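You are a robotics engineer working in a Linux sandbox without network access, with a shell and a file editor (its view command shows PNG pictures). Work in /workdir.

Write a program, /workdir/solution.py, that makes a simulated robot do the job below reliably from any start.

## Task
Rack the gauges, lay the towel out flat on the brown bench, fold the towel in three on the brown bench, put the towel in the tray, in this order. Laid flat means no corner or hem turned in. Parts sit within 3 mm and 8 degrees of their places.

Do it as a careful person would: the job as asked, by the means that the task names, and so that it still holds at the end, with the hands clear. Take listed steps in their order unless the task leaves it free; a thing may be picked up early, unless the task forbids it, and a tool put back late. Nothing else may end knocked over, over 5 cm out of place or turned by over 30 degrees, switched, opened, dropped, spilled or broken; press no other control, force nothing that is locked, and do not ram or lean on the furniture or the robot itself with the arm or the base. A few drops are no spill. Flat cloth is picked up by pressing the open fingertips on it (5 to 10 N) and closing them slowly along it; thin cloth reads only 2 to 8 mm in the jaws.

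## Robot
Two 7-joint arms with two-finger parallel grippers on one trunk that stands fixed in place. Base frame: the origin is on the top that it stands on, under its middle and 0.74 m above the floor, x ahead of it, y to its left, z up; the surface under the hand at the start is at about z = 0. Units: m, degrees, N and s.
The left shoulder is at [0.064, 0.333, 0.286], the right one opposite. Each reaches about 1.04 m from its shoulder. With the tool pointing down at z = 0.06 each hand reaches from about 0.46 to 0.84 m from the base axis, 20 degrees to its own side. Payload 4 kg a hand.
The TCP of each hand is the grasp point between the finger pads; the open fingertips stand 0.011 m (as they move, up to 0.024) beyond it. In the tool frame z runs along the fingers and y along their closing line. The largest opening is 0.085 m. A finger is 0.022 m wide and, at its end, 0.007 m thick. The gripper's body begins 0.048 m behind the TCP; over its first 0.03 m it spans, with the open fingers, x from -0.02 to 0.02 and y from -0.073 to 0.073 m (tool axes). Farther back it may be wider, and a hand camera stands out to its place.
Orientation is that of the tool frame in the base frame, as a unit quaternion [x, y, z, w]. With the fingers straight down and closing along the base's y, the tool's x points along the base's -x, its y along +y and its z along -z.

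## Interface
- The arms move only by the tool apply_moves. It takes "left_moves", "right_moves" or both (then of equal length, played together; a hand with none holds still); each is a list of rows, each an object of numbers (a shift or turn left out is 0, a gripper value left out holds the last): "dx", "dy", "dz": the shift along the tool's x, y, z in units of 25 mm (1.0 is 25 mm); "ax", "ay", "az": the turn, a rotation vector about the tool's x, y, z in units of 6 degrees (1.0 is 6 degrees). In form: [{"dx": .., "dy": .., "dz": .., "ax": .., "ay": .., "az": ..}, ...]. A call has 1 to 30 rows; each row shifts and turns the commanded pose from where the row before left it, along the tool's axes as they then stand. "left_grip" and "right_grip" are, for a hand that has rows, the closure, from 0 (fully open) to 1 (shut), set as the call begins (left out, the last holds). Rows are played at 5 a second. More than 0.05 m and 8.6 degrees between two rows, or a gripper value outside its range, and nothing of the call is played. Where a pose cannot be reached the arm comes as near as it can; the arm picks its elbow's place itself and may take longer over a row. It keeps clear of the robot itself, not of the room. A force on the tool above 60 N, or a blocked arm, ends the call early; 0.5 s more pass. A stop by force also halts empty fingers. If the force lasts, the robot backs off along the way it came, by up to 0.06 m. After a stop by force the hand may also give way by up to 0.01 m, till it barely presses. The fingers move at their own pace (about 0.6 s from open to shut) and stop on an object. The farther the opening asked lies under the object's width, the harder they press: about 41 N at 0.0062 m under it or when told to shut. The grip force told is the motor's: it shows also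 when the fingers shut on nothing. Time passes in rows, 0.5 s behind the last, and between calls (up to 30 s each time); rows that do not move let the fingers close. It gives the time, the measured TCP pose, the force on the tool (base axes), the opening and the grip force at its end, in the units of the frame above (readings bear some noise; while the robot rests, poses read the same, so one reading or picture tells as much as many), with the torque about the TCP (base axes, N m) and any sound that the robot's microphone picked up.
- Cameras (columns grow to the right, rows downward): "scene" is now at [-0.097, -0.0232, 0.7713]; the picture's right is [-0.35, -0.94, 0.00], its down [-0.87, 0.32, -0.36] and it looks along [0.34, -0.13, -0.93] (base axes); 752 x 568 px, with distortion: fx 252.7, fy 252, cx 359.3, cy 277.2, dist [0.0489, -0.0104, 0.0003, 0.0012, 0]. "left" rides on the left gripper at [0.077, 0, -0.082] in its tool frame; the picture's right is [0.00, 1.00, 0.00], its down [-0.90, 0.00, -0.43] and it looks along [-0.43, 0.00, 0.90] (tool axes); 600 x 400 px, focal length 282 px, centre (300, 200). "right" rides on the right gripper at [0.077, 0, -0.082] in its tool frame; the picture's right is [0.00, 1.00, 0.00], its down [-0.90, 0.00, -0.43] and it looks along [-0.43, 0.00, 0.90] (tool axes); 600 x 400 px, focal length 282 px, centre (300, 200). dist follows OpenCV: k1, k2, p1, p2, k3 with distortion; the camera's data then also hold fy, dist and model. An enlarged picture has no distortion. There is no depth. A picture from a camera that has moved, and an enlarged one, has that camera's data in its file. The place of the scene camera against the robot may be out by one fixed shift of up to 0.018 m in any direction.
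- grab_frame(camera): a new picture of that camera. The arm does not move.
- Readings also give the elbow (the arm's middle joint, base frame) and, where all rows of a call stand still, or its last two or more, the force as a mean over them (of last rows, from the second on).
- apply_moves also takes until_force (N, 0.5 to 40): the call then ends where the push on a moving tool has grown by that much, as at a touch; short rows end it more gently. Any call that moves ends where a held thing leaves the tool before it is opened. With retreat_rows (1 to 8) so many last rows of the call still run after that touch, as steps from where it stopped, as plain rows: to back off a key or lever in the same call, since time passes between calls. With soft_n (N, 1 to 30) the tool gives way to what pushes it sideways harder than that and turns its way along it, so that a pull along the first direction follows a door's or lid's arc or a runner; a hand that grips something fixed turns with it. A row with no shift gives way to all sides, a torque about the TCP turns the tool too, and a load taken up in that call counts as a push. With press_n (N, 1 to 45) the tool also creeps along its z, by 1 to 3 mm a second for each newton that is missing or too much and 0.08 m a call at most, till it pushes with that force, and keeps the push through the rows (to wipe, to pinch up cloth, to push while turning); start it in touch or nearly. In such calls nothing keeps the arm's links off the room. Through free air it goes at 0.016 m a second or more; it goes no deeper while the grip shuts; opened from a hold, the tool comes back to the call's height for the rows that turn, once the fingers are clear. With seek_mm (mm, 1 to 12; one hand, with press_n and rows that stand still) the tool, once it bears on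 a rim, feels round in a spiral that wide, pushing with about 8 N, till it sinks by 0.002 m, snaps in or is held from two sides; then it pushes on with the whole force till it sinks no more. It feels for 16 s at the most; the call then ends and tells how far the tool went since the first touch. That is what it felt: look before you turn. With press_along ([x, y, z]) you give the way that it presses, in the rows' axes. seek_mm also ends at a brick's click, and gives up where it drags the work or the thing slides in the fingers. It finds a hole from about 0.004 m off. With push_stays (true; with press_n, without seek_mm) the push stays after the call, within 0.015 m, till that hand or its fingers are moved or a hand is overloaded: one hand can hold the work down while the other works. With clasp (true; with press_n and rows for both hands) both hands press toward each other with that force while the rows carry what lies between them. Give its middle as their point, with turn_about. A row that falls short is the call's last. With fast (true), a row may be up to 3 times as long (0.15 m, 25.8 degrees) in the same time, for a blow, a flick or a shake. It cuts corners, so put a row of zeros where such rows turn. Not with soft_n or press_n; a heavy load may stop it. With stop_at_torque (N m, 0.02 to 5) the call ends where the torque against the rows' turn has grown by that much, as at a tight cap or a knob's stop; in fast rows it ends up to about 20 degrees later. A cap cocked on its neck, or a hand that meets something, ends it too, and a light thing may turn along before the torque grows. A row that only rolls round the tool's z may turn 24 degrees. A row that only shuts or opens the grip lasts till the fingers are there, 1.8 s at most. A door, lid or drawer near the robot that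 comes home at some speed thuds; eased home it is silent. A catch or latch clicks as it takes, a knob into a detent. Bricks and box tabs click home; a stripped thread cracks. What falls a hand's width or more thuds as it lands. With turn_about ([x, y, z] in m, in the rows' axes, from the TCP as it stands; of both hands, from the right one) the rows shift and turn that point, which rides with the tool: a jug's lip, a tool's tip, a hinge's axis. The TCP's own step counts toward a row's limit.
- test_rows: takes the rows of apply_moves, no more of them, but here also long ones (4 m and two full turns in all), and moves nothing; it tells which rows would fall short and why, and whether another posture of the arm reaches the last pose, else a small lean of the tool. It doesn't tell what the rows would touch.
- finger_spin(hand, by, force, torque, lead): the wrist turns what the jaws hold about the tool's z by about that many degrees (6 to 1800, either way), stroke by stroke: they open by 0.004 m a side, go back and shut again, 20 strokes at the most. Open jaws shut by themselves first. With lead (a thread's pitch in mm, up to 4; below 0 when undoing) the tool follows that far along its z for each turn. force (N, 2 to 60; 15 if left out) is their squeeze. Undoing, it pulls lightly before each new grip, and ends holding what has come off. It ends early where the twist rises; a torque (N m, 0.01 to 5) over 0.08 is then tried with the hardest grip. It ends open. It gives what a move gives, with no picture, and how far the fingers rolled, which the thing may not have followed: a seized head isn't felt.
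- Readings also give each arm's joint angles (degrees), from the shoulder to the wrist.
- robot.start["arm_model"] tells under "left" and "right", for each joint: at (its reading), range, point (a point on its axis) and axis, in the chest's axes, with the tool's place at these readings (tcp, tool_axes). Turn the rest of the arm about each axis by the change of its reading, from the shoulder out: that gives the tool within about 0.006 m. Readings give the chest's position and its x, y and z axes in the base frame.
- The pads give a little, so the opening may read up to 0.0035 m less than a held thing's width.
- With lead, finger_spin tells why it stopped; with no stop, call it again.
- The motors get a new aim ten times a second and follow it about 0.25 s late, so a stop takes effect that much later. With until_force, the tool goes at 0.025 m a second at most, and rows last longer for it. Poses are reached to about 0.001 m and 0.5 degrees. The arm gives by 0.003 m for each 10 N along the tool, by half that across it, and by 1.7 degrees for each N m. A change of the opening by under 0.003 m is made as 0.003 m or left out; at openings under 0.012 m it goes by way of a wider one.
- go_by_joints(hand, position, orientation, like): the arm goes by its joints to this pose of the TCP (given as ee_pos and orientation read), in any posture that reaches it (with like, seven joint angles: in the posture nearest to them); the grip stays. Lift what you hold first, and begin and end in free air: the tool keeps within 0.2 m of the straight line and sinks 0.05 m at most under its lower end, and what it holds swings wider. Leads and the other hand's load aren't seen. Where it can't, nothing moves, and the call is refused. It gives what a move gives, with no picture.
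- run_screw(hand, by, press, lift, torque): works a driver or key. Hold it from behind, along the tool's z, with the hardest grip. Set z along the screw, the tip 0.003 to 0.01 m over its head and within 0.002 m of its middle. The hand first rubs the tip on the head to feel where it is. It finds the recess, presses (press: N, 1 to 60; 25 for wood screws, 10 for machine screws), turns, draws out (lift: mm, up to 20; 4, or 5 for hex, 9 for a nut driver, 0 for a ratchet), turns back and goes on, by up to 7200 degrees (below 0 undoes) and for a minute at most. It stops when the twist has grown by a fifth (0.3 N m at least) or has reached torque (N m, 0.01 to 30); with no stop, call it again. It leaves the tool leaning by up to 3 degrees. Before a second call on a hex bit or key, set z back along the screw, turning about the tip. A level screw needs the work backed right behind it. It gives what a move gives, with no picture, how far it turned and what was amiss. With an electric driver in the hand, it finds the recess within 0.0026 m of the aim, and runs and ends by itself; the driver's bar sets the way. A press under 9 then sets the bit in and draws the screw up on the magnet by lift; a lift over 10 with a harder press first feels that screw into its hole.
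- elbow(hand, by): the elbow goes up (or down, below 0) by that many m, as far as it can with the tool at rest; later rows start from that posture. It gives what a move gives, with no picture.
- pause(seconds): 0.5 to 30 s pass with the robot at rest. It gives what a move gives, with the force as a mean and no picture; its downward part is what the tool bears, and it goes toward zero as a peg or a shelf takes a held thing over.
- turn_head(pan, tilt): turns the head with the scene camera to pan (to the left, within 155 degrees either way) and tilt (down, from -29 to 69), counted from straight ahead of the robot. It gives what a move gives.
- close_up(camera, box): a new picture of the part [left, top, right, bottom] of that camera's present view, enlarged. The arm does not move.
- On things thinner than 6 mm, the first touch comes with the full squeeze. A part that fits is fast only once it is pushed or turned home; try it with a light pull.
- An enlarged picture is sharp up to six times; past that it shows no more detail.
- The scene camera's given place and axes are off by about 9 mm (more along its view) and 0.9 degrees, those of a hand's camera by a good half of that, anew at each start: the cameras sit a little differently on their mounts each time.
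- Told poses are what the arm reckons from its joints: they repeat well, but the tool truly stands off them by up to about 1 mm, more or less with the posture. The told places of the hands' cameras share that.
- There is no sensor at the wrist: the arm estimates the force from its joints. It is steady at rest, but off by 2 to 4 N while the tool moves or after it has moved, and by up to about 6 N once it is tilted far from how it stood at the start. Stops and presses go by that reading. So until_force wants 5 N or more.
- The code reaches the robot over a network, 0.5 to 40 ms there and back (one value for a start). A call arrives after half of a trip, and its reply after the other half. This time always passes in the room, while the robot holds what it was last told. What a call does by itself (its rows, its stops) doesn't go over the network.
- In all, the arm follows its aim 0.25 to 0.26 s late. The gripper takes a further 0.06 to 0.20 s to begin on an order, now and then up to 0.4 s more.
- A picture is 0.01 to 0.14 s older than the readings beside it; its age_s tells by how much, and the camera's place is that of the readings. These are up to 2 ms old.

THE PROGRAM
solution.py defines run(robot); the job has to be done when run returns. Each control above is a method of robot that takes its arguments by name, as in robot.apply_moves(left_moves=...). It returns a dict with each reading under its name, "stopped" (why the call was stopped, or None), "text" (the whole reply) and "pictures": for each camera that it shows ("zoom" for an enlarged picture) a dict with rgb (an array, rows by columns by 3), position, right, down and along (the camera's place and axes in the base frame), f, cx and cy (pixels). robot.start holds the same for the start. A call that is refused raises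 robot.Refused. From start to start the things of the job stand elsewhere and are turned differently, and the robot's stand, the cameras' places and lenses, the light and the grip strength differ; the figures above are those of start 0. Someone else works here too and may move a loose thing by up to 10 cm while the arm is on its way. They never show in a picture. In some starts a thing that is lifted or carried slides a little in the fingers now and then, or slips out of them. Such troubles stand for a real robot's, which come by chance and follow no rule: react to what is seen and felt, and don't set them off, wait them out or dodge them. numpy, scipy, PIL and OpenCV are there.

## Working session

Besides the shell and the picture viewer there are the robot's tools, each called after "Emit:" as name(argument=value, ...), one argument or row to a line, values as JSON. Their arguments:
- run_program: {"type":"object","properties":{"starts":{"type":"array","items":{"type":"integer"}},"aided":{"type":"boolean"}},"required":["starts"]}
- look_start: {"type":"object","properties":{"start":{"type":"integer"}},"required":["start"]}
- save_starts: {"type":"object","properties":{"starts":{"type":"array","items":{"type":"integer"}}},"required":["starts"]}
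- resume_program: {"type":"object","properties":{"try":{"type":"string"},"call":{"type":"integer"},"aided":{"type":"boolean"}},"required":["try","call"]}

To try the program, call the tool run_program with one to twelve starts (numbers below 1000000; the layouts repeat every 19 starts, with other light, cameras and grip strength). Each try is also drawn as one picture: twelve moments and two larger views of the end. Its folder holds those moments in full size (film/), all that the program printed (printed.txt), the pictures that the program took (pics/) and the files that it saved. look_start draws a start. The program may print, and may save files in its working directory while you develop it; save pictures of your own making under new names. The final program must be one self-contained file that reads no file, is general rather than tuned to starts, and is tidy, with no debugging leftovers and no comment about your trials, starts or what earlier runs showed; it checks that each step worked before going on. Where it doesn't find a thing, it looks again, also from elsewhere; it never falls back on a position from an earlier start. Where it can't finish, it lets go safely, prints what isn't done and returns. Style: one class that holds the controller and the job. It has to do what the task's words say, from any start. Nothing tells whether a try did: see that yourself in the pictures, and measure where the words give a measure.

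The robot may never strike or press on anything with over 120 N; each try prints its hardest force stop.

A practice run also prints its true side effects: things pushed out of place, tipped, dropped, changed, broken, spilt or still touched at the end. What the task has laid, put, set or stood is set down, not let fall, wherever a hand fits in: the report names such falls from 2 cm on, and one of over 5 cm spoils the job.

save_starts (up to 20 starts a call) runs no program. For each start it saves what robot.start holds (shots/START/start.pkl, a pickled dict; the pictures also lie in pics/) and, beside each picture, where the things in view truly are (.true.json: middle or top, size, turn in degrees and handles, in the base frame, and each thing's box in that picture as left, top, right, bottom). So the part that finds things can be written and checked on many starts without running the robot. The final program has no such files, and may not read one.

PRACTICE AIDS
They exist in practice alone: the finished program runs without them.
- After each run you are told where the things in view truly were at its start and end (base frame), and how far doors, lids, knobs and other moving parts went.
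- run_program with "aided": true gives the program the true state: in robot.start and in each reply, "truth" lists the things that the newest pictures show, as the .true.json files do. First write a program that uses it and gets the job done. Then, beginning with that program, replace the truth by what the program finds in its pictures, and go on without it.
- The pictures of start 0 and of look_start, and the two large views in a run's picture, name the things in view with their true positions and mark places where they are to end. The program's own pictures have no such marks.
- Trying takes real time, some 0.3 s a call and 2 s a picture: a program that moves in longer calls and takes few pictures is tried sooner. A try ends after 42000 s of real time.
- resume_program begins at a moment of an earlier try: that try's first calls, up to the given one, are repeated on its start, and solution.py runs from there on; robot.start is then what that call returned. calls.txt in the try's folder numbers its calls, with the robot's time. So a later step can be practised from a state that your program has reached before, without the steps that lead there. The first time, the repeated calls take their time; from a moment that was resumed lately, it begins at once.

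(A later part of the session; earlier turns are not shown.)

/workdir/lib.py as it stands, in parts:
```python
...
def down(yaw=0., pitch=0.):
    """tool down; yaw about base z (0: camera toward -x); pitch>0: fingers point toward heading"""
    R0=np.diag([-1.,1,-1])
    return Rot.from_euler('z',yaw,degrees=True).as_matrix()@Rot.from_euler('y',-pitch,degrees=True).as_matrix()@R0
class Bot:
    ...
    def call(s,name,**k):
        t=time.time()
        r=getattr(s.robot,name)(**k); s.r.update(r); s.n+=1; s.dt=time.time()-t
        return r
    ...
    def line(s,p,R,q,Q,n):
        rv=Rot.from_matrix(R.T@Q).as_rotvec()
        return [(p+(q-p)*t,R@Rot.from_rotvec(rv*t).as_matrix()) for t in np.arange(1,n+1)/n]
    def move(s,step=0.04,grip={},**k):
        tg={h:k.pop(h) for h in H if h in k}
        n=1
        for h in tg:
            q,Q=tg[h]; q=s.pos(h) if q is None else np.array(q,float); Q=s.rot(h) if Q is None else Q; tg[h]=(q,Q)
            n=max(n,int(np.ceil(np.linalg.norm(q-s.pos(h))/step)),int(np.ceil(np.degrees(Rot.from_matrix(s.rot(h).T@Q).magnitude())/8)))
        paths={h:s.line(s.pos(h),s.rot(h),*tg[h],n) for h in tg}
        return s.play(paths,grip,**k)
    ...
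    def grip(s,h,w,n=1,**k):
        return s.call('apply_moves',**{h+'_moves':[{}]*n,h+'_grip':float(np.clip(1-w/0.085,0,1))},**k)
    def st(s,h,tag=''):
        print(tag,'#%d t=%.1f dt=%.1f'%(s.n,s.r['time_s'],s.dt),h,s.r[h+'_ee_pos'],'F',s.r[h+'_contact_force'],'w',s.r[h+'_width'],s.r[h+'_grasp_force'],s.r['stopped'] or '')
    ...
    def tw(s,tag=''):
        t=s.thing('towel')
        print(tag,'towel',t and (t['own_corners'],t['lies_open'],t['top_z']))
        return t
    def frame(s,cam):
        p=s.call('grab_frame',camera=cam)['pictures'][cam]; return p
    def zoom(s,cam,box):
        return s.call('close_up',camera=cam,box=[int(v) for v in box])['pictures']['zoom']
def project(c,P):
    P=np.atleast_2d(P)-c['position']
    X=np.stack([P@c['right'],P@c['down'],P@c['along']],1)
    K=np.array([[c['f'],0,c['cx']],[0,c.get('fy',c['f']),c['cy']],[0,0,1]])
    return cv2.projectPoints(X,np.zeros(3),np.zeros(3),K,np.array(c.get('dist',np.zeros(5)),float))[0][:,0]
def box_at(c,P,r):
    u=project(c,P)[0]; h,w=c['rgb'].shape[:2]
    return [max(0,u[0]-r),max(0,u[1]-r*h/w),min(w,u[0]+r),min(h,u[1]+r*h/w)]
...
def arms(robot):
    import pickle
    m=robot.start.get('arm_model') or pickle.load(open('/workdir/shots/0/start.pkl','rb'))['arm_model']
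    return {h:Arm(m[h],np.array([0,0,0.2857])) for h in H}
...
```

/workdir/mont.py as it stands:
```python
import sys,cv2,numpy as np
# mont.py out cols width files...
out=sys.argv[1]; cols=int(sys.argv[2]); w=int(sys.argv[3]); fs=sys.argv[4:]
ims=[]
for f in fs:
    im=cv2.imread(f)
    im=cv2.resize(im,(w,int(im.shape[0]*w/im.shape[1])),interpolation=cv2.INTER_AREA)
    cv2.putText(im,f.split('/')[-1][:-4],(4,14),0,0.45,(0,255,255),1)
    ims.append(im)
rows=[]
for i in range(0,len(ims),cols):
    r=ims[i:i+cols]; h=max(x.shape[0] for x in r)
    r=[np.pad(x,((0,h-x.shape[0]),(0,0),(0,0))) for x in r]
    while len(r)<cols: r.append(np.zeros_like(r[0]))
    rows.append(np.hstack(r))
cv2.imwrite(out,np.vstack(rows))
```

Emit:
run_program(
  starts=[4,13,14,18],
  aided=true,
)

```text
start 4: the program ran to its end; ended at 32 s after 17 calls; force stops 0; side effects: wiping towel is still touched; picture: runs/004_start4/film.png
truly, at the start (base frame, m): red plug gauge middle [0.165, -0.365, 0.03], turned -111.0 degrees; green plug gauge middle [0.375, -0.267, 0.03], turned -114.0 degrees; blue plug gauge middle [0.363, -0.104, 0.03], turned 67.0 degrees; white plug gauge middle [0.33, -0.297, 0.03], turned 87.0 degrees; orange plug gauge middle [0.431, -0.286, 0.03], turned -158.0 degrees; black plug gauge middle [0.372, -0.013, 0.03], turned -163.0 degrees; towel middle [0.243, 0.138, 0.023], its own corners [[0.219, 0.039, 0.008], [0.18, 0.145, 0.004], [0.176, 0.156, 0.033], [0.419, 0.21, 0.003]], 29% lying open; brown bench top [0.145, 0.13, 0.0], turned 90.0 degrees; tray top [0.269, 0.564, 0.004], turned 103.0 degrees
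truly, at the end (base frame, m): red plug gauge middle [0.165, -0.365, 0.03], turned -111.0 degrees; green plug gauge middle [0.375, -0.267, 0.03], turned -114.0 degrees; blue plug gauge middle [0.363, -0.104, 0.03], turned 67.0 degrees; white plug gauge middle [0.33, -0.297, 0.03], turned 87.0 degrees; orange plug gauge middle [0.431, -0.286, 0.03], turned -158.0 degrees; black plug gauge middle [0.372, -0.013, 0.03], turned -163.0 degrees; towel middle [0.4, 0.228, 0.016], its own corners [[0.402, 0.172, 0.003], [0.351, 0.051, 0.011], [0.374, 0.365, 0.003], [0.403, 0.441, 0.036]], 42% lying open; brown bench top [0.145, 0.13, 0.0], turned 90.0 degrees; tray top [0.269, 0.564, 0.004], turned 103.0 degrees; blue tray middle [0.269, 0.564, 0.018], turned 103.0 degrees
wall Tue Dec 29 10:02:12 2026
 towel ([[0.219, 0.039, 0.008], [0.18, 0.145, 0.004], [0.176, 0.156, 0.033], [0.419, 0.21, 0.003]], 0.29, 0.073)
[0.39586133 0.20053418] 112.24902365721232
jump left [-0. 12.  0. 94.  0. 74.  0.] [0.] [-1.6, 12.1, -1.8, 94.2, 0.5, 73.6, -0.2] 8.1
jump right [-20.  21.  -1. 102. -54.  88. 128.] [0.] [-21.4, 21.4, -2.3, 102.3, -54.2, 87.5, 128.1] 12.1
 #5 t=14.5 dt=10.1 left [0.3954, 0.1995, 0.0353] F [0.2, 0.6, -0.3] w 0.0513 0.1 
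STOP stopped in row 5 (left hand): the force on the tool changed by as much as was asked; the commanded pose now lies on the row's line, as far along as the tool got
touch #6 t=16.0 dt=16.5 left [0.3954, 0.1993, 0.0237] F [-0.2, 0.3, 2.2] w 0.0516 0.5 stopped in row 5 (left hand): the force on the tool changed by as much as was asked; the commanded pose now lies on the row's line, as far along as the tool got
close #7 t=19.1 dt=48.2 left [0.3951, 0.1991, 0.0267] F [-1.3, -0.8, 7.3] w 0.0045 41.9 
 towel ([[0.219, 0.039, 0.008], [0.18, 0.145, 0.004], [0.183, 0.161, 0.033], [0.398, 0.199, 0.003]], 0.3, 0.073)
SHORT left 0.06039908939710921 [0.3649 0.2    0.5398] ['left hand out of reach, approached as far as the arm can: row 12 (row 12: joint 6 at its end (1 is at the shoulder); short by 0.013 m and 1.0 degrees)']
 #8 t=22.7 dt=73.0 left [0.3649, 0.2, 0.5398] F [-0.2, -0.1, -0.7] w 0.0039 41.3 
 towel ([[0.362, 0.245, 0.124], [0.374, 0.151, 0.034], [0.326, 0.219, 0.286], [0.364, 0.201, 0.516]], 0.12, 0.531)
 towel ([[0.375, 0.242, 0.123], [0.361, 0.146, 0.036], [0.349, 0.164, 0.291], [0.364, 0.201, 0.516]], 0.13, 0.531)
 #14 t=27.1 dt=24.7 left [0.3594, 0.0193, 0.5002] F [-0.7, 0.4, -0.9] w 0.0039 41.9 
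 towel ([[0.373, 0.059, 0.083], [0.374, 0.01, 0.003], [0.345, 0.002, 0.248], [0.359, 0.02, 0.477]], 0.12, 0.491)
 #15 t=31.9 dt=70.0 left [0.4022, 0.4395, 0.0588] F [-1.1, -0.3, -0.3] w 0.0039 41.9 
 towel ([[0.402, 0.172, 0.003], [0.351, 0.051, 0.011], [0.374, 0.365, 0.003], [0.403, 0.441, 0.035]], 0.42, 0.05)
wall Tue Dec 29 10:07:57 2026 344.4607951641083

start 13: the program ran to its end; ended at 35 s after 17 calls; force stops 0; side effects: wiping towel is still touched; picture: runs/004_start13/film.png
truly, at the start (base frame, m): red plug gauge middle [0.297, -0.39, 0.03], turned -58.0 degrees; green plug gauge middle [0.38, -0.317, 0.03], turned -123.0 degrees; blue plug gauge middle [0.373, -0.255, 0.03], turned 157.0 degrees; white plug gauge middle [0.43, 0.028, 0.03], turned 31.0 degrees; orange plug gauge middle [0.408, -0.116, 0.03], turned 66.0 degrees; black plug gauge middle [0.335, -0.18, 0.03], turned -91.0 degrees; towel middle [0.286, 0.184, 0.023], its own corners [[0.283, 0.087, 0.003], [0.222, 0.184, 0.004], [0.219, 0.19, 0.04], [0.456, 0.273, 0.003]], 28% lying open; brown bench top [0.145, 0.13, 0.0], turned 90.0 degrees
truly, at the end (base frame, m): red plug gauge middle [0.297, -0.39, 0.03], turned -58.0 degrees; green plug gauge middle [0.38, -0.317, 0.03], turned -123.0 degrees; blue plug gauge middle [0.373, -0.255, 0.03], turned 157.0 degrees; white plug gauge middle [0.43, 0.028, 0.03], turned 31.0 degrees; orange plug gauge middle [0.408, -0.116, 0.03], turned 66.0 degrees; black plug gauge middle [0.335, -0.18, 0.03], turned -91.0 degrees; towel middle [0.407, 0.212, 0.021], its own corners [[0.425, 0.145, 0.003], [0.354, -0.011, 0.008], [0.307, 0.238, 0.003], [0.402, 0.44, 0.034]], 42% lying open; brown bench top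 [0.145, 0.13, 0.0], turned 90.0 degrees; tray top [0.185, 0.575, 0.004], turned 96.0 degrees; blue tray middle [0.185, 0.575, 0.018], turned 96.0 degrees
wall Tue Dec 29 10:02:21 2026
 towel ([[0.283, 0.087, 0.003], [0.222, 0.184, 0.004], [0.219, 0.19, 0.04], [0.456, 0.273, 0.003]], 0.28, 0.071)
[0.43385166 0.26140469] 117.63338011674148
jump left [-0. 12.  0. 94. -0. 74.  0.] [0.] [-2.6, 12.0, -3.1, 94.3, 0.7, 73.5, -0.4] 8.2
jump right [-20.  21.  -1. 102. -54.  88. 128.] [0.] [-21.6, 21.1, -2.7, 102.3, -54.0, 87.3, 127.5] 12.3
 #5 t=14.7 dt=12.7 left [0.4325, 0.2609, 0.0348] F [0.2, 0.8, 0.3] w 0.0513 0.0 
STOP stopped in row 4 (left hand): the force on the tool changed by as much as was asked; the commanded pose now lies on the row's line, as far along as the tool got
touch #6 t=16.1 dt=17.1 left [0.4343, 0.2613, 0.0245] F [-0.4, 0.9, 2.2] w 0.0515 1.1 stopped in row 4 (left hand): the force on the tool changed by as much as was asked; the commanded pose now lies on the row's line, as far along as the tool got
close #7 t=22.3 dt=82.6 left [0.4344, 0.2611, 0.0275] F [-1.1, -0.5, 7.4] w 0.0069 5.4 
 towel ([[0.283, 0.087, 0.003], [0.222, 0.184, 0.004], [0.23, 0.203, 0.032], [0.437, 0.261, 0.002]], 0.29, 0.071)
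SHORT left 0.06006146851351536 [0.3648 0.2045 0.5403] ['left hand out of reach, approached as far as the arm can: row 12 (row 12: joint 6 at its end (1 is at the shoulder); short by 0.013 m and 1.0 degrees)']
 #8 t=25.8 dt=50.2 left [0.3648, 0.2045, 0.5403] F [1.1, 1.2, -0.9] w 0.0064 4.0 
 towel ([[0.326, 0.224, 0.127], [0.374, 0.147, 0.034], [0.335, 0.231, 0.284], [0.365, 0.206, 0.515]], 0.11, 0.531)
 towel ([[0.389, 0.241, 0.122], [0.352, 0.16, 0.036], [0.351, 0.174, 0.286], [0.365, 0.206, 0.515]], 0.12, 0.531)
 #14 t=30.3 dt=14.9 left [0.3608, 0.019, 0.4998] F [-0.1, 1.2, -0.6] w 0.0064 4.2 
 towel ([[0.344, 0.011, 0.082], [0.359, -0.077, 0.003], [0.336, 0.019, 0.242], [0.361, 0.021, 0.474]], 0.13, 0.49)
 #15 t=35.2 dt=51.6 left [0.4016, 0.4385, 0.0599] F [-0.9, 1.0, 0.3] w 0.0064 3.6 
 towel ([[0.425, 0.145, 0.003], [0.354, -0.011, 0.008], [0.307, 0.238, 0.003], [0.402, 0.44, 0.034]], 0.42, 0.064)
wall Tue Dec 29 10:07:47 2026 326.48203134536743

start 14: the program ran to its end; ended at 36 s after 17 calls; force stops 0; side effects: wiping towel is still touched; picture: runs/004_start14/film.png
truly, at the start (base frame, m): red plug gauge middle [0.362, -0.254, 0.03], turned 53.0 degrees; green plug gauge middle [0.428, -0.171, 0.03], turned -101.0 degrees; blue plug gauge middle [0.472, -0.119, 0.03], turned -62.0 degrees; white plug gauge middle [0.484, 0.045, 0.03], turned 163.0 degrees; orange plug gauge middle [0.389, -0.108, 0.03], turned -79.0 degrees; black plug gauge middle [0.429, -0.355, 0.03], turned -29.0 degrees; towel middle [0.223, 0.183, 0.02], its own corners [[0.279, 0.108, 0.003], [0.191, 0.164, 0.003], [0.142, 0.165, 0.027], [0.321, 0.347, 0.005]], 30% lying open; brown bench top [0.145, 0.13, 0.0], turned 90.0 degrees; blue tray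 middle [0.218, 0.555, 0.018], turned 94.0 degrees
truly, at the end (base frame, m): red plug gauge middle [0.362, -0.254, 0.03], turned 53.0 degrees; green plug gauge middle [0.428, -0.171, 0.03], turned -101.0 degrees; blue plug gauge middle [0.472, -0.119, 0.03], turned -62.0 degrees; white plug gauge middle [0.484, 0.045, 0.03], turned 163.0 degrees; orange plug gauge middle [0.389, -0.108, 0.03], turned -79.0 degrees; black plug gauge middle [0.429, -0.355, 0.03], turned -29.0 degrees; towel middle [0.402, 0.232, 0.014], its own corners [[0.394, 0.225, 0.003], [0.426, -0.016, 0.003], [0.246, 0.28, 0.008], [0.399, 0.44, 0.037]], 53% lying open; brown bench top [0.145, 0.13, 0.0], turned 90.0 degrees; tray top [0.218, 0.555, 0.004], turned 94.0 degrees; blue tray middle [0.218, 0.555, 0.018], turned 94.0 degrees
wall Tue Dec 29 10:02:12 2026
 towel ([[0.279, 0.108, 0.003], [0.191, 0.164, 0.003], [0.142, 0.165, 0.027], [0.321, 0.347, 0.005]], 0.3, 0.068)
[0.30817611 0.32553962] 149.1391083116505
jump left [-0. 12.  0. 94. -0. 74.  0.] [0.] [0.9, 12.1, 1.6, 94.2, -0.5, 73.8, 0.6] 8.0
jump right [-20.  21.  -1. 102. -54.  88. 128.] [0.] [-22.0, 21.3, -3.3, 102.3, -54.0, 87.2, 127.8] 12.0
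 #5 t=14.1 dt=10.5 left [0.3075, 0.3261, 0.0353] F [0.5, -1.8, -1.9] w 0.0511 0.1 
STOP stopped in row 5 (left hand): the force on the tool changed by as much as was asked; the commanded pose now lies on the row's line, as far along as the tool got
touch #6 t=15.5 dt=16.2 left [0.3086, 0.3255, 0.0244] F [-1.0, -0.8, -1.4] w 0.0511 0.4 stopped in row 5 (left hand): the force on the tool changed by as much as was asked; the commanded pose now lies on the row's line, as far along as the tool got
close #7 t=21.6 dt=80.0 left [0.3093, 0.3258, 0.027] F [-1.2, 0.2, 6.7] w 0.0059 6.2 
 towel ([[0.279, 0.107, 0.003], [0.191, 0.164, 0.003], [0.133, 0.177, 0.027], [0.308, 0.328, 0.003]], 0.3, 0.069)
SHORT left 0.05966665735567896 [0.3531 0.2095 0.5415] ['left hand out of reach, approached as far as the arm can: row 13 (row 13: joint 6 at its end (1 is at the shoulder); short by 0.014 m and 1.0 degrees)']
 #8 t=25.4 dt=54.7 left [0.3531, 0.2095, 0.5415] F [0.1, -1.2, -2.8] w 0.0044 28.1 
 towel ([[0.393, 0.29, 0.142], [0.387, 0.194, 0.035], [0.228, 0.161, 0.321], [0.351, 0.211, 0.518]], 0.14, 0.535)
 towel ([[0.38, 0.299, 0.145], [0.377, 0.18, 0.036], [0.286, 0.131, 0.314], [0.351, 0.211, 0.518]], 0.14, 0.536)
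 #14 t=30.2 dt=21.9 left [0.3607, 0.021, 0.5006] F [-2.1, -0.3, -2.2] w 0.0044 27.8 
 towel ([[0.396, 0.098, 0.101], [0.388, 0.016, 0.003], [0.34, -0.059, 0.272], [0.358, 0.022, 0.477]], 0.12, 0.494)
 #15 t=35.7 dt=56.9 left [0.4006, 0.4391, 0.0606] F [-0.5, -1.0, -2.3] w 0.0044 27.8 
 towel ([[0.394, 0.225, 0.003], [0.426, -0.016, 0.003], [0.246, 0.28, 0.008], [0.399, 0.44, 0.037]], 0.53, 0.054)
wall Tue Dec 29 10:07:39 2026 326.92536902427673

start 18: the program ran to its end; ended at 32 s after 17 calls; force stops 0; side effects: wiping towel is still touched; picture: runs/004_start18/film.png
truly, at the start (base frame, m): red plug gauge middle [0.423, -0.31, 0.03], turned 166.0 degrees; green plug gauge middle [0.401, -0.131, 0.03], turned -20.0 degrees; blue plug gauge middle [0.35, -0.234, 0.03], turned -47.0 degrees; white plug gauge middle [0.422, -0.074, 0.03], turned 120.0 degrees; orange plug gauge middle [0.408, -0.214, 0.03], turned 26.0 degrees; black plug gauge middle [0.333, -0.076, 0.03], turned 82.0 degrees; towel middle [0.269, 0.126, 0.021], its own corners [[0.257, 0.029, 0.003], [0.202, 0.128, 0.004], [0.205, 0.133, 0.056], [0.436, 0.204, 0.003]], 29% lying open; brown bench top [0.145, 0.13, 0.0], turned 90.0 degrees
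truly, at the end (base frame, m): red plug gauge middle [0.423, -0.31, 0.03], turned 166.0 degrees; green plug gauge middle [0.401, -0.131, 0.03], turned -20.0 degrees; blue plug gauge middle [0.35, -0.234, 0.03], turned -47.0 degrees; white plug gauge middle [0.422, -0.074, 0.03], turned 120.0 degrees; orange plug gauge middle [0.408, -0.214, 0.03], turned 26.0 degrees; black plug gauge middle [0.333, -0.076, 0.03], turned 82.0 degrees; towel middle [0.393, 0.224, 0.015], its own corners [[0.428, 0.159, 0.002], [0.368, -0.008, 0.009], [0.235, 0.302, 0.005], [0.404, 0.439, 0.035]], 48% lying open; brown bench top [0.145, 0.13, 0.0], turned 90.0 degrees; tray top [0.22, 0.566, 0.004], turned 92.0 degrees; blue tray middle [0.22, 0.566, 0.018], turned 92.0 degrees
wall Tue Dec 29 10:02:23 2026
 towel ([[0.257, 0.029, 0.003], [0.202, 0.128, 0.004], [0.205, 0.133, 0.056], [0.436, 0.204, 0.003]], 0.29, 0.063)
[0.41334889 0.19342044] 115.03567282174515
jump left [-0. 12.  0. 94. -0. 74.  0.] [0.] [-1.3, 12.2, -1.2, 94.1, 0.1, 73.8, -0.1] 7.2
jump right [-20.  21.  -1. 102. -54.  88. 128.] [0.] [-21.8, 21.4, -2.7, 102.4, -54.2, 87.4, 128.0] 11.2
 #5 t=13.7 dt=14.1 left [0.4131, 0.1951, 0.0346] F [-0.7, -0.1, 2.6] w 0.0512 0.0 
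STOP stopped in row 4 (left hand): the force on the tool changed by as much as was asked; the commanded pose now lies on the row's line, as far along as the tool got
touch #6 t=15.1 dt=18.1 left [0.414, 0.1941, 0.0241] F [-0.8, -0.8, 5.7] w 0.0516 0.4 stopped in row 4 (left hand): the force on the tool changed by as much as was asked; the commanded pose now lies on the row's line, as far along as the tool got
close #7 t=18.4 dt=57.2 left [0.4138, 0.1935, 0.0271] F [-0.6, -2.5, 7.7] w 0.0044 39.2 
 towel ([[0.257, 0.029, 0.003], [0.203, 0.128, 0.004], [0.226, 0.141, 0.046], [0.416, 0.191, 0.002]], 0.3, 0.063)
SHORT left 0.0588768205663315 [0.363  0.1998 0.5412] ['left hand out of reach, approached as far as the arm can: row 12 (row 12: joint 6 at its end (1 is at the shoulder); short by 0.013 m and 1.0 degrees)']
 #8 t=21.8 dt=57.7 left [0.363, 0.1998, 0.5412] F [-0.6, -1.7, -1.8] w 0.0044 38.7 
 towel ([[0.35, 0.239, 0.127], [0.345, 0.144, 0.039], [0.295, 0.175, 0.315], [0.365, 0.201, 0.516]], 0.13, 0.54)
 towel ([[0.419, 0.259, 0.128], [0.362, 0.171, 0.036], [0.293, 0.166, 0.317], [0.365, 0.201, 0.516]], 0.15, 0.539)
 #14 t=26.8 dt=23.8 left [0.3602, 0.0209, 0.5007] F [-0.2, -2.2, -0.3] w 0.0044 39.2 
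 towel ([[0.394, 0.076, 0.086], [0.352, -0.001, 0.003], [0.354, -0.037, 0.281], [0.362, 0.022, 0.476]], 0.13, 0.499)
 #15 t=32.3 dt=63.3 left [0.4022, 0.4379, 0.0595] F [-1.5, -1.2, 0.1] w 0.0044 38.5 
 towel ([[0.428, 0.159, 0.002], [0.368, -0.007, 0.009], [0.235, 0.302, 0.005], [0.404, 0.439, 0.035]], 0.48, 0.058)
wall Tue Dec 29 10:07:56 2026 333.26663970947266
```

```bash
cd /workdir; ls runs/004_start4/pics/*.png; python3 mont.py v/a.png 4 420 $(for s in 4 13 14 18; do ls runs/004_start$s/pics/*.png | grep -v scene | grep -v 000_; done)
```

```text
runs/004_start4/pics/000_left.png
runs/004_start4/pics/000_right.png
runs/004_start4/pics/000_scene.png
runs/004_start4/pics/004_scene.png
runs/004_start4/pics/005_zoom.png
runs/004_start4/pics/012_scene.png
runs/004_start4/pics/013_zoom.png
runs/004_start4/pics/014_right.png
runs/004_start4/pics/019_scene.png
runs/004_start4/pics/020_zoom.png
```

View /workdir/v/a.png

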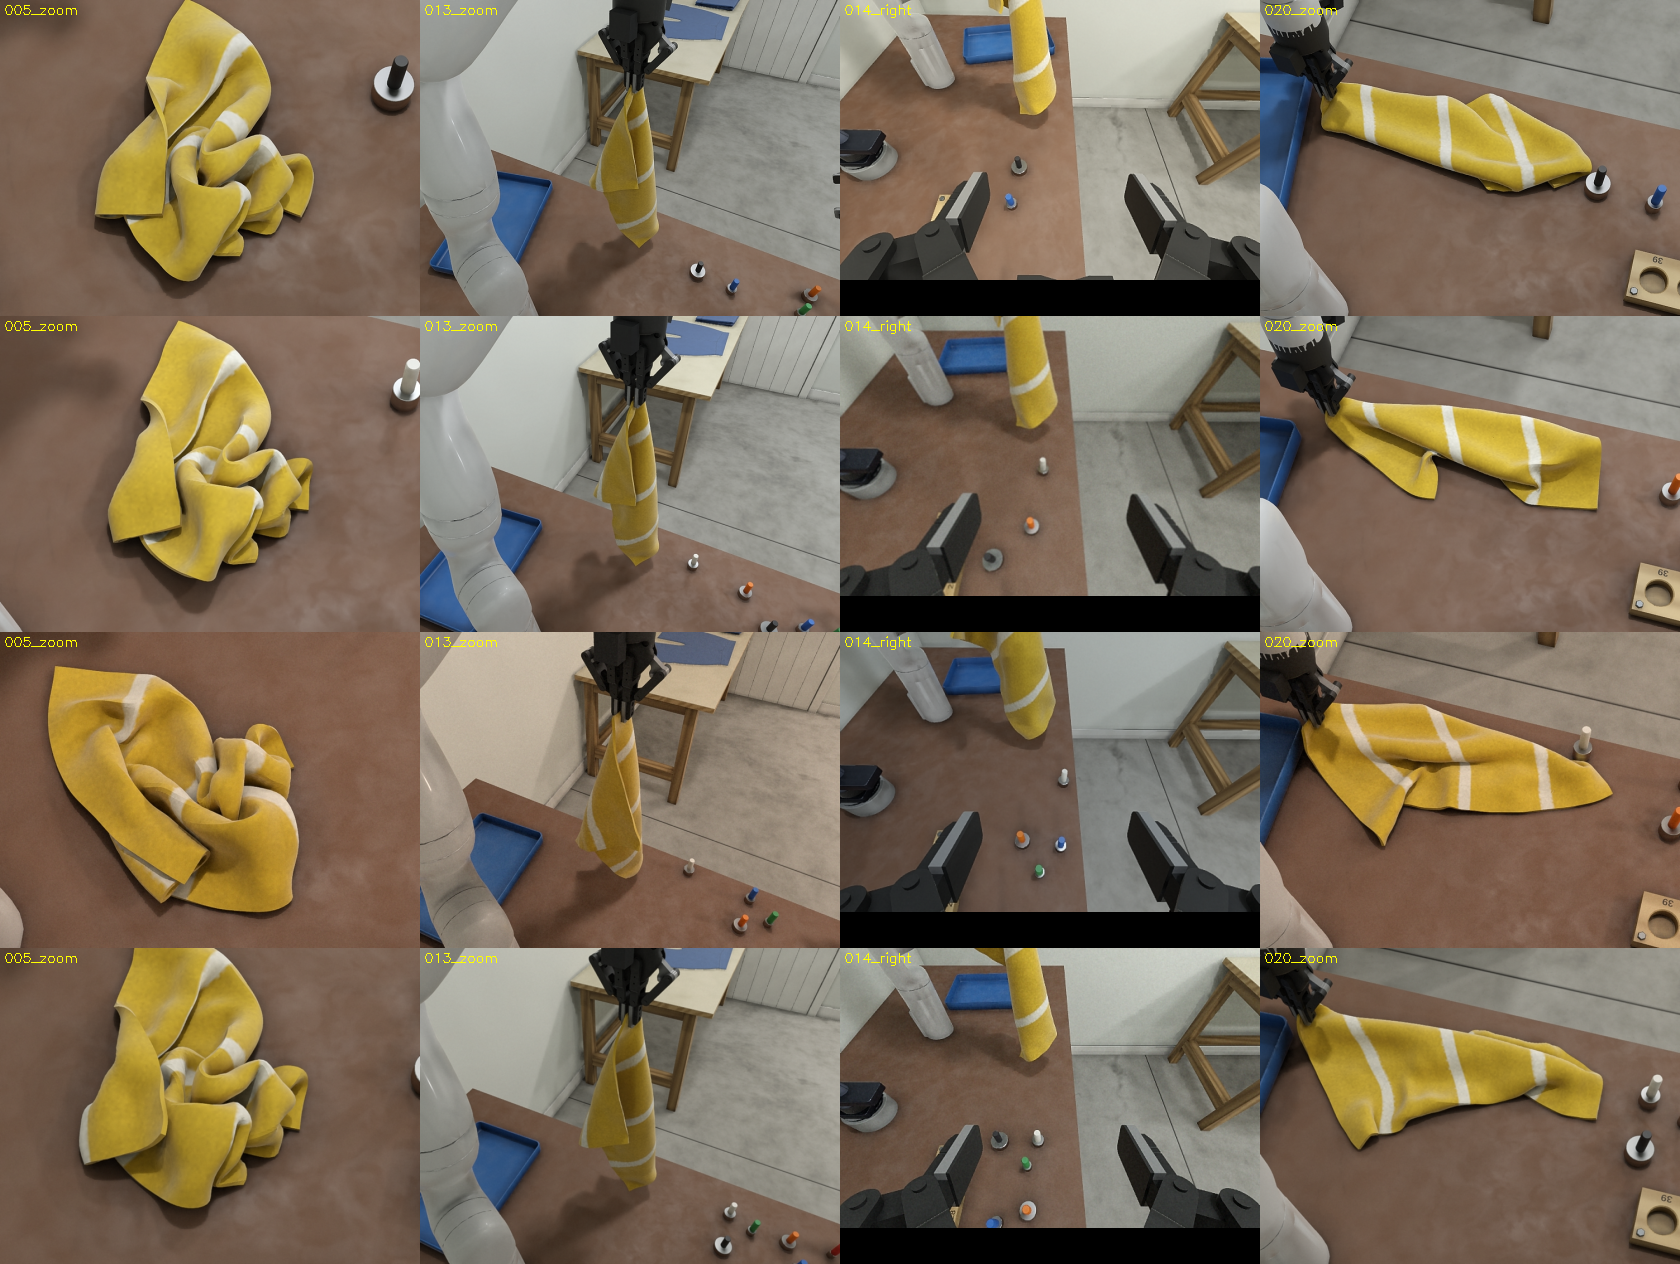

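```bash
cd /workdir; cat > solution.py <<'EOF'
import sys,os
sys.path.insert(0,'/workdir')
from lib import *
def run(robot):
    T0=time.time(); print('wall',time.ctime(), list(robot.start))
    b=Bot(robot); A=arms(robot)
    t=b.tw()
    c=np.array(t['own_corners'][2]); a=np.array(t['own_corners'][3])
    e=(a-c)[:2]; e/=np.linalg.norm(e); n=np.array([e[1],-e[0]])
    g=c[:2]+e*0.018+n*0.018
    yaw=np.degrees(np.arctan2(n[1],n[0]))-90
    yaw=(yaw-90)%180+90
    print(g,yaw)
    b.move(left=([0.42,0.46,0.08],down(180)),right=([0.36,0.0,0.2],down(yaw)),grip={'right':0.55})
    b.move(right=([*g,0.04],down(yaw)))
    b.st('right'); b.tw(); b.frame('right')
    b.move(right=([*g,0.0],down(yaw)),step=0.005,until_force=5); b.st('right','touch')
    b.grip('right',0,4,press_n=7); b.st('right','close'); b.tw()
    b.move(left=([0.42,0.42,0.12],None),right=([0.25,0.28,0.1],None),grip={'right':1,'left':1}); b.st('right'); b.tw()
    b.move(left=([0.49,0.14,0.46],down(180)),right=([0.26,0.04,0.46],down(180))); b.st('right');b.st('left'); b.tw()
    b.call('turn_head',pan=15,tilt=50)
    b.zoom('scene',box_at(b.frame('scene'),[0.37,0.1,0.25],200))
    b.call('turn_head',pan=15,tilt=68)
    print('wall',time.ctime(),time.time()-T0)
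EOF
```

```text
(no output)
```

Emit:
resume_program(
  try="004_start18",
  call=17,
  aided=true,
)

```text
start 18: the program ran to its end; ended at 49 s after 11 calls; force stops 0; side effects: wiping towel is still touched; picture: runs/005_start18/film.png
truly, at the start (base frame, m): red plug gauge middle [0.423, -0.31, 0.03], turned 166.0 degrees; green plug gauge middle [0.401, -0.131, 0.03], turned -20.0 degrees; blue plug gauge middle [0.35, -0.234, 0.03], turned -47.0 degrees; white plug gauge middle [0.422, -0.074, 0.03], turned 120.0 degrees; orange plug gauge middle [0.408, -0.214, 0.03], turned 26.0 degrees; black plug gauge middle [0.333, -0.076, 0.03], turned 82.0 degrees; towel middle [0.269, 0.126, 0.021], its own corners [[0.257, 0.029, 0.003], [0.202, 0.128, 0.004], [0.205, 0.133, 0.056], [0.436, 0.204, 0.003]], 29% lying open; brown bench top [0.145, 0.13, 0.0], turned 90.0 degrees
truly, at the end (base frame, m): red plug gauge middle [0.423, -0.31, 0.03], turned 166.0 degrees; green plug gauge middle [0.401, -0.131, 0.03], turned -20.0 degrees; blue plug gauge middle [0.35, -0.234, 0.03], turned -47.0 degrees; white plug gauge middle [0.422, -0.074, 0.03], turned 120.0 degrees; orange plug gauge middle [0.408, -0.214, 0.03], turned 26.0 degrees; black plug gauge middle [0.333, -0.076, 0.03], turned 82.0 degrees; towel middle [0.369, 0.075, 0.277], its own corners [[0.45, 0.112, 0.047], [0.21, 0.05, 0.103], [0.279, 0.057, 0.386], [0.491, 0.141, 0.434]], 12% lying open; brown bench top [0.145, 0.13, 0.0], turned 90.0 degrees; tray top [0.22, 0.566, 0.004], turned 92.0 degrees
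wall Tue Dec 29 10:15:53 2026 ['stopped', 'text', 'time_s', 'left_ee_pos', 'left_orientation', 'left_contact_force', 'left_moment', 'left_width', 'left_grasp_force', 'left_joint angles', 'left_elbow', 'right_ee_pos', 'right_orientation', 'right_contact_force', 'right_moment', 'right_width', 'right_grasp_force', 'right_joint angles', 'right_elbow', 'chest position', 'chest axes', 'head pan, tilt', '3.78 times; it has an f, cx and cy of its own', 'truth', 'pictures', 'arm_model']
 towel ([[0.428, 0.159, 0.002], [0.368, -0.008, 0.009], [0.235, 0.302, 0.005], [0.404, 0.439, 0.035]], 0.48, 0.058)
[0.26031778 0.29935239] 219.02998401914297
 #2 t=37.8 dt=29.4 right [0.2598, 0.3002, 0.0407] F [-0.2, 0.7, -0.2] w 0.0384 0.0 
 towel ([[0.432, 0.183, 0.002], [0.375, 0.015, 0.011], [0.225, 0.359, 0.003], [0.421, 0.46, 0.055]], 0.52, 0.079)
STOP stopped in row 6 (right hand): the force on the tool changed by as much as was asked; the commanded pose now lies on the row's line, as far along as the tool got
touch #4 t=39.6 dt=21.5 right [0.2603, 0.3, 0.0268] F [0.2, -0.2, 2.2] w 0.0384 0.5 stopped in row 6 (right hand): the force on the tool changed by as much as was asked; the commanded pose now lies on the row's line, as far along as the tool got
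close #5 t=42.3 dt=41.0 right [0.2608, 0.3006, 0.0273] F [-0.3, 0.7, 6.8] w 0.0036 38.6 
 towel ([[0.432, 0.185, 0.002], [0.373, 0.023, 0.015], [0.229, 0.348, 0.003], [0.421, 0.46, 0.055]], 0.52, 0.079)
SHORT right 0.00536003731330297 [0.2488 0.2795 0.0948] []
 #6 t=44.0 dt=18.6 right [0.2488, 0.2795, 0.0948] F [-0.2, 1.3, -0.2] w 0.0036 39.0 
 towel ([[0.432, 0.184, 0.003], [0.373, 0.026, 0.018], [0.23, 0.314, 0.021], [0.421, 0.421, 0.094]], 0.5, 0.117)
 #7 t=46.9 dt=41.6 right [0.2595, 0.0388, 0.46] F [2.5, 3.3, 1.0] w 0.0036 38.3 
 #7 t=46.9 dt=41.6 left [0.4886, 0.1392, 0.4605] F [-4.4, 0.3, -0.2] w 0.0044 39.2 
 towel ([[0.464, 0.078, 0.049], [0.228, 0.038, 0.099], [0.278, 0.055, 0.385], [0.49, 0.14, 0.435]], 0.18, 0.459)
wall Tue Dec 29 10:19:51 2026 238.3213334083557
```

```bash
cd /workdir; cat > solution.py <<'EOF'
import sys,os
sys.path.insert(0,'/workdir')
from lib import *
def run(robot):
    T0=time.time(); print('wall',time.ctime())
    b=Bot(robot); A=arms(robot)
    def both(y,z,step=0.04,x0=0.23,x1=0.485):
        b.move(left=([x1,y,z],down(180)),right=([x0,y,z],down(180)),step=step); b.st('left'); b.st('right'); b.tw()
    b.move(left=([0.485,0.36,0.47],down(180)),right=([0.23,0.22,0.47],down(180))); b.tw()
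    b.move(left=([0.485,0.30,0.36],down(180)),right=([0.23,0.25,0.36],down(180))); b.tw()
    both(-0.02,0.045,0.03)
    b.call('apply_moves',left_moves=[{}]*2,right_moves=[{}]*2,left_grip=0.5,right_grip=0.5); b.tw()
    b.move(left=([0.485,0.0,0.15],None),right=([0.23,-0.1,0.15],None))
    b.move(left=([0.5,0.45,0.35],None),right=([0.4,-0.35,0.3],None)); b.tw()
    b.zoom('scene',box_at(b.frame('scene'),[0.35,0.17,0.],90))
    print('wall',time.ctime(),time.time()-T0)
EOF
tail -3 runs/005_start18/calls.txt
```

```text
26 48.1 s grab_frame
27 48.2 s close_up
28 49.4 s turn_head
```

Emit:
resume_program(
  try="005_start18",
  call=28,
  aided=true,
)

```text
start 18: the program ran to its end; ended at 67 s after 8 calls; force stops 0; side effects: none; picture: runs/006_start18/film.png
truly, at the start (base frame, m): red plug gauge middle [0.423, -0.31, 0.03], turned 166.0 degrees; green plug gauge middle [0.401, -0.131, 0.03], turned -20.0 degrees; blue plug gauge middle [0.35, -0.234, 0.03], turned -47.0 degrees; white plug gauge middle [0.422, -0.074, 0.03], turned 120.0 degrees; orange plug gauge middle [0.408, -0.214, 0.03], turned 26.0 degrees; black plug gauge middle [0.333, -0.076, 0.03], turned 82.0 degrees; towel middle [0.269, 0.126, 0.021], its own corners [[0.257, 0.029, 0.003], [0.202, 0.128, 0.004], [0.205, 0.133, 0.056], [0.436, 0.204, 0.003]], 29% lying open; brown bench top [0.145, 0.13, 0.0], turned 90.0 degrees
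truly, at the end (base frame, m): red plug gauge middle [0.423, -0.31, 0.03], turned 166.0 degrees; green plug gauge middle [0.401, -0.131, 0.03], turned -20.0 degrees; blue plug gauge middle [0.35, -0.234, 0.03], turned -47.0 degrees; white plug gauge middle [0.422, -0.074, 0.03], turned 120.0 degrees; orange plug gauge middle [0.408, -0.214, 0.03], turned 26.0 degrees; black plug gauge middle [0.333, -0.076, 0.03], turned 82.0 degrees; towel middle [0.359, 0.103, 0.006], its own corners [[0.445, 0.288, 0.003], [0.201, 0.234, 0.004], [0.258, 0.018, 0.008], [0.523, -0.011, 0.002]], 72% lying open; brown bench top [0.145, 0.13, 0.0], turned 90.0 degrees
wall Tue Dec 29 10:27:20 2026
SHORT left 0.04420294107862051 [0.4785 0.3163 0.4686] ['right hand out of reach, approached as far as the arm can: row 5 (row 5: joint 6 at its end (1 is at the shoulder); short by 0.031 m and 0.0 degrees)']
SHORT right 0.060508594430874016 [0.2498 0.163  0.4655] ['right hand out of reach, approached as far as the arm can: row 5 (row 5: joint 6 at its end (1 is at the shoulder); short by 0.031 m and 0.0 degrees)']
 towel ([[0.47, 0.26, 0.075], [0.261, 0.102, 0.108], [0.275, 0.206, 0.421], [0.48, 0.317, 0.443]], 0.18, 0.467)
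SHORT left 0.008491760712596686 [0.4889 0.3073 0.3581] []
SHORT right 0.006319018911191833 [0.2271 0.2444 0.3604] []
 towel ([[0.448, 0.287, 0.003], [0.197, 0.24, 0.007], [0.258, 0.275, 0.307], [0.49, 0.309, 0.333]], 0.17, 0.357)
SHORT left 0.007003570517957254 [ 0.49   -0.0169  0.0412] []
SHORT right 0.006585590330410803 [ 0.2236 -0.0196  0.0465] []
 #3 t=58.8 dt=67.4 left [0.49, -0.0169, 0.0412] F [-15.6, -0.7, 0.7] w 0.0044 39.1 
 #3 t=58.8 dt=67.4 right [0.2236, -0.0196, 0.0465] F [13.8, -0.1, -1.1] w 0.0036 39.1 
 towel ([[0.445, 0.288, 0.003], [0.201, 0.236, 0.007], [0.256, 0.013, 0.008], [0.492, -0.015, 0.017]], 0.7, 0.04)
 towel ([[0.445, 0.288, 0.003], [0.201, 0.234, 0.004], [0.258, 0.018, 0.008], [0.523, -0.011, 0.002]], 0.72, 0.03)
SHORT left 0.012215154522149932 [0.4961 0.0022 0.1546] []
SHORT right 0.00820426718238749 [ 0.2219 -0.1007  0.1489] []
 towel ([[0.445, 0.288, 0.003], [0.201, 0.234, 0.004], [0.258, 0.018, 0.008], [0.523, -0.011, 0.002]], 0.72, 0.03)
wall Tue Dec 29 10:30:52 2026 212.85036301612854
```

```bash
cd /workdir; python3 mont.py v/a.png 2 700 $(ls runs/005_start18/pics/*zoom.png | tail -1) $(ls runs/006_start18/pics/*zoom.png | tail -1);  ls runs/006_start18/pics/
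```

```text
048_scene.json
048_scene.png
049_zoom.json
049_zoom.png
```

View /workdir/v/a.png

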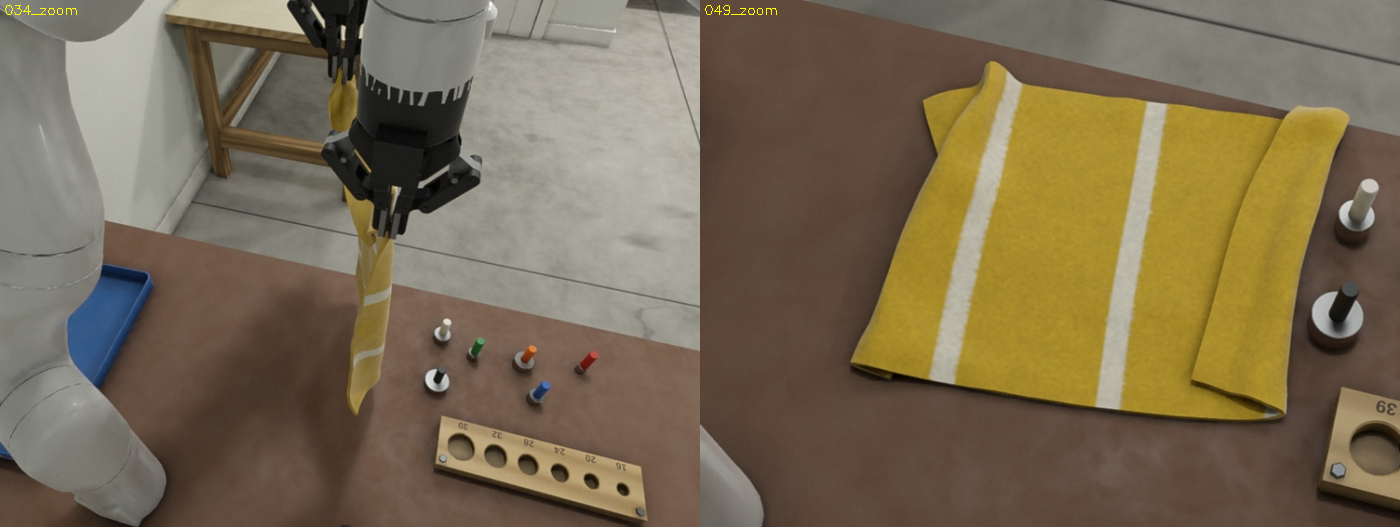

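```bash
cd /workdir; cat >> lib.py <<'EOF'
def load(f):
    import json
    c={k:(np.array(v) if isinstance(v,list) else v) for k,v in json.load(open(f[:-4]+'.json')).items()}
    c['rgb']=cv2.imread(f)[:,:,::-1].copy(); return c
def topview(c,x0,x1,y0,y1,res,z=0.):
    X,Y=np.meshgrid(np.arange(x1,x0,-res),np.arange(y1,y0,-res),indexing='ij')
    u=project(c,np.stack([X.ravel(),Y.ravel(),np.full(X.size,z)],1)).reshape(*X.shape,2).astype(np.float32)
    return cv2.remap(c['rgb'],u[...,0],u[...,1],cv2.INTER_LINEAR)
def back(c,uv,z=0.):
    K=np.array([[c['f'],0,c['cx']],[0,c.get('fy',c['f']),c['cy']],[0,0,1]])
    n=cv2.undistortPoints(np.array(uv,float).reshape(-1,1,2),K,np.array(c.get('dist',np.zeros(5)),float))[:,0]
    d=n[:,:1]*c['right']+n[:,1:]*c['down']+c['along']
    return c['position']+d*((z-c['position'][2])/d[:,2])[:,None]
EOF
python3 - <<'EOF'
from lib import *
c=load('runs/006_start18/pics/049_zoom.png')
k=752/700
P=back(c,np.array([[310,82],[243,382],[457,101],[408,408],[223,99],[492,381]])*k,0.003); print(P.round(3))
print(np.linalg.norm(P[0]-P[1]),np.linalg.norm(P[2]-P[3]),np.linalg.norm(P[1]-P[3]))
ims=[]
for s in (0,6,7,9,10,16,1,3):
    c=load(f'shots/{s}/pics/000_scene.png')
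    im=topview(c,-0.1,0.8,-0.9,0.9,0.0025)[:,:,::-1].copy()
    for x in np.arange(0,0.8,0.1): cv2.line(im,(0,int((0.8-x)/0.0025)),(720,int((0.8-x)/0.0025)),(255,255,255) if abs(x)<.01 else (90,200,90),1)
    for y in np.arange(-0.8,0.9,0.1): cv2.line(im,(int((0.9-y)/0.0025),0),(int((0.9-y)/0.0025),360),(255,255,255) if abs(y)<.01 else (90,200,90),1)
    cv2.putText(im,str(s),(10,30),0,1,(0,0,255),2); ims.append(im)
cv2.imwrite('v/a.png',np.vstack([np.hstack(ims[i:i+2]) for i in range(0,8,2)]))
EOF
```

```text
[[0.515 0.254 0.003]
 [0.225 0.222 0.003]
 [0.529 0.126 0.003]
 [0.237 0.093 0.003]
 [0.478 0.322 0.003]
 [0.276 0.036 0.003]]
0.292283265026097 0.2938120078980645 0.129469664997657
```

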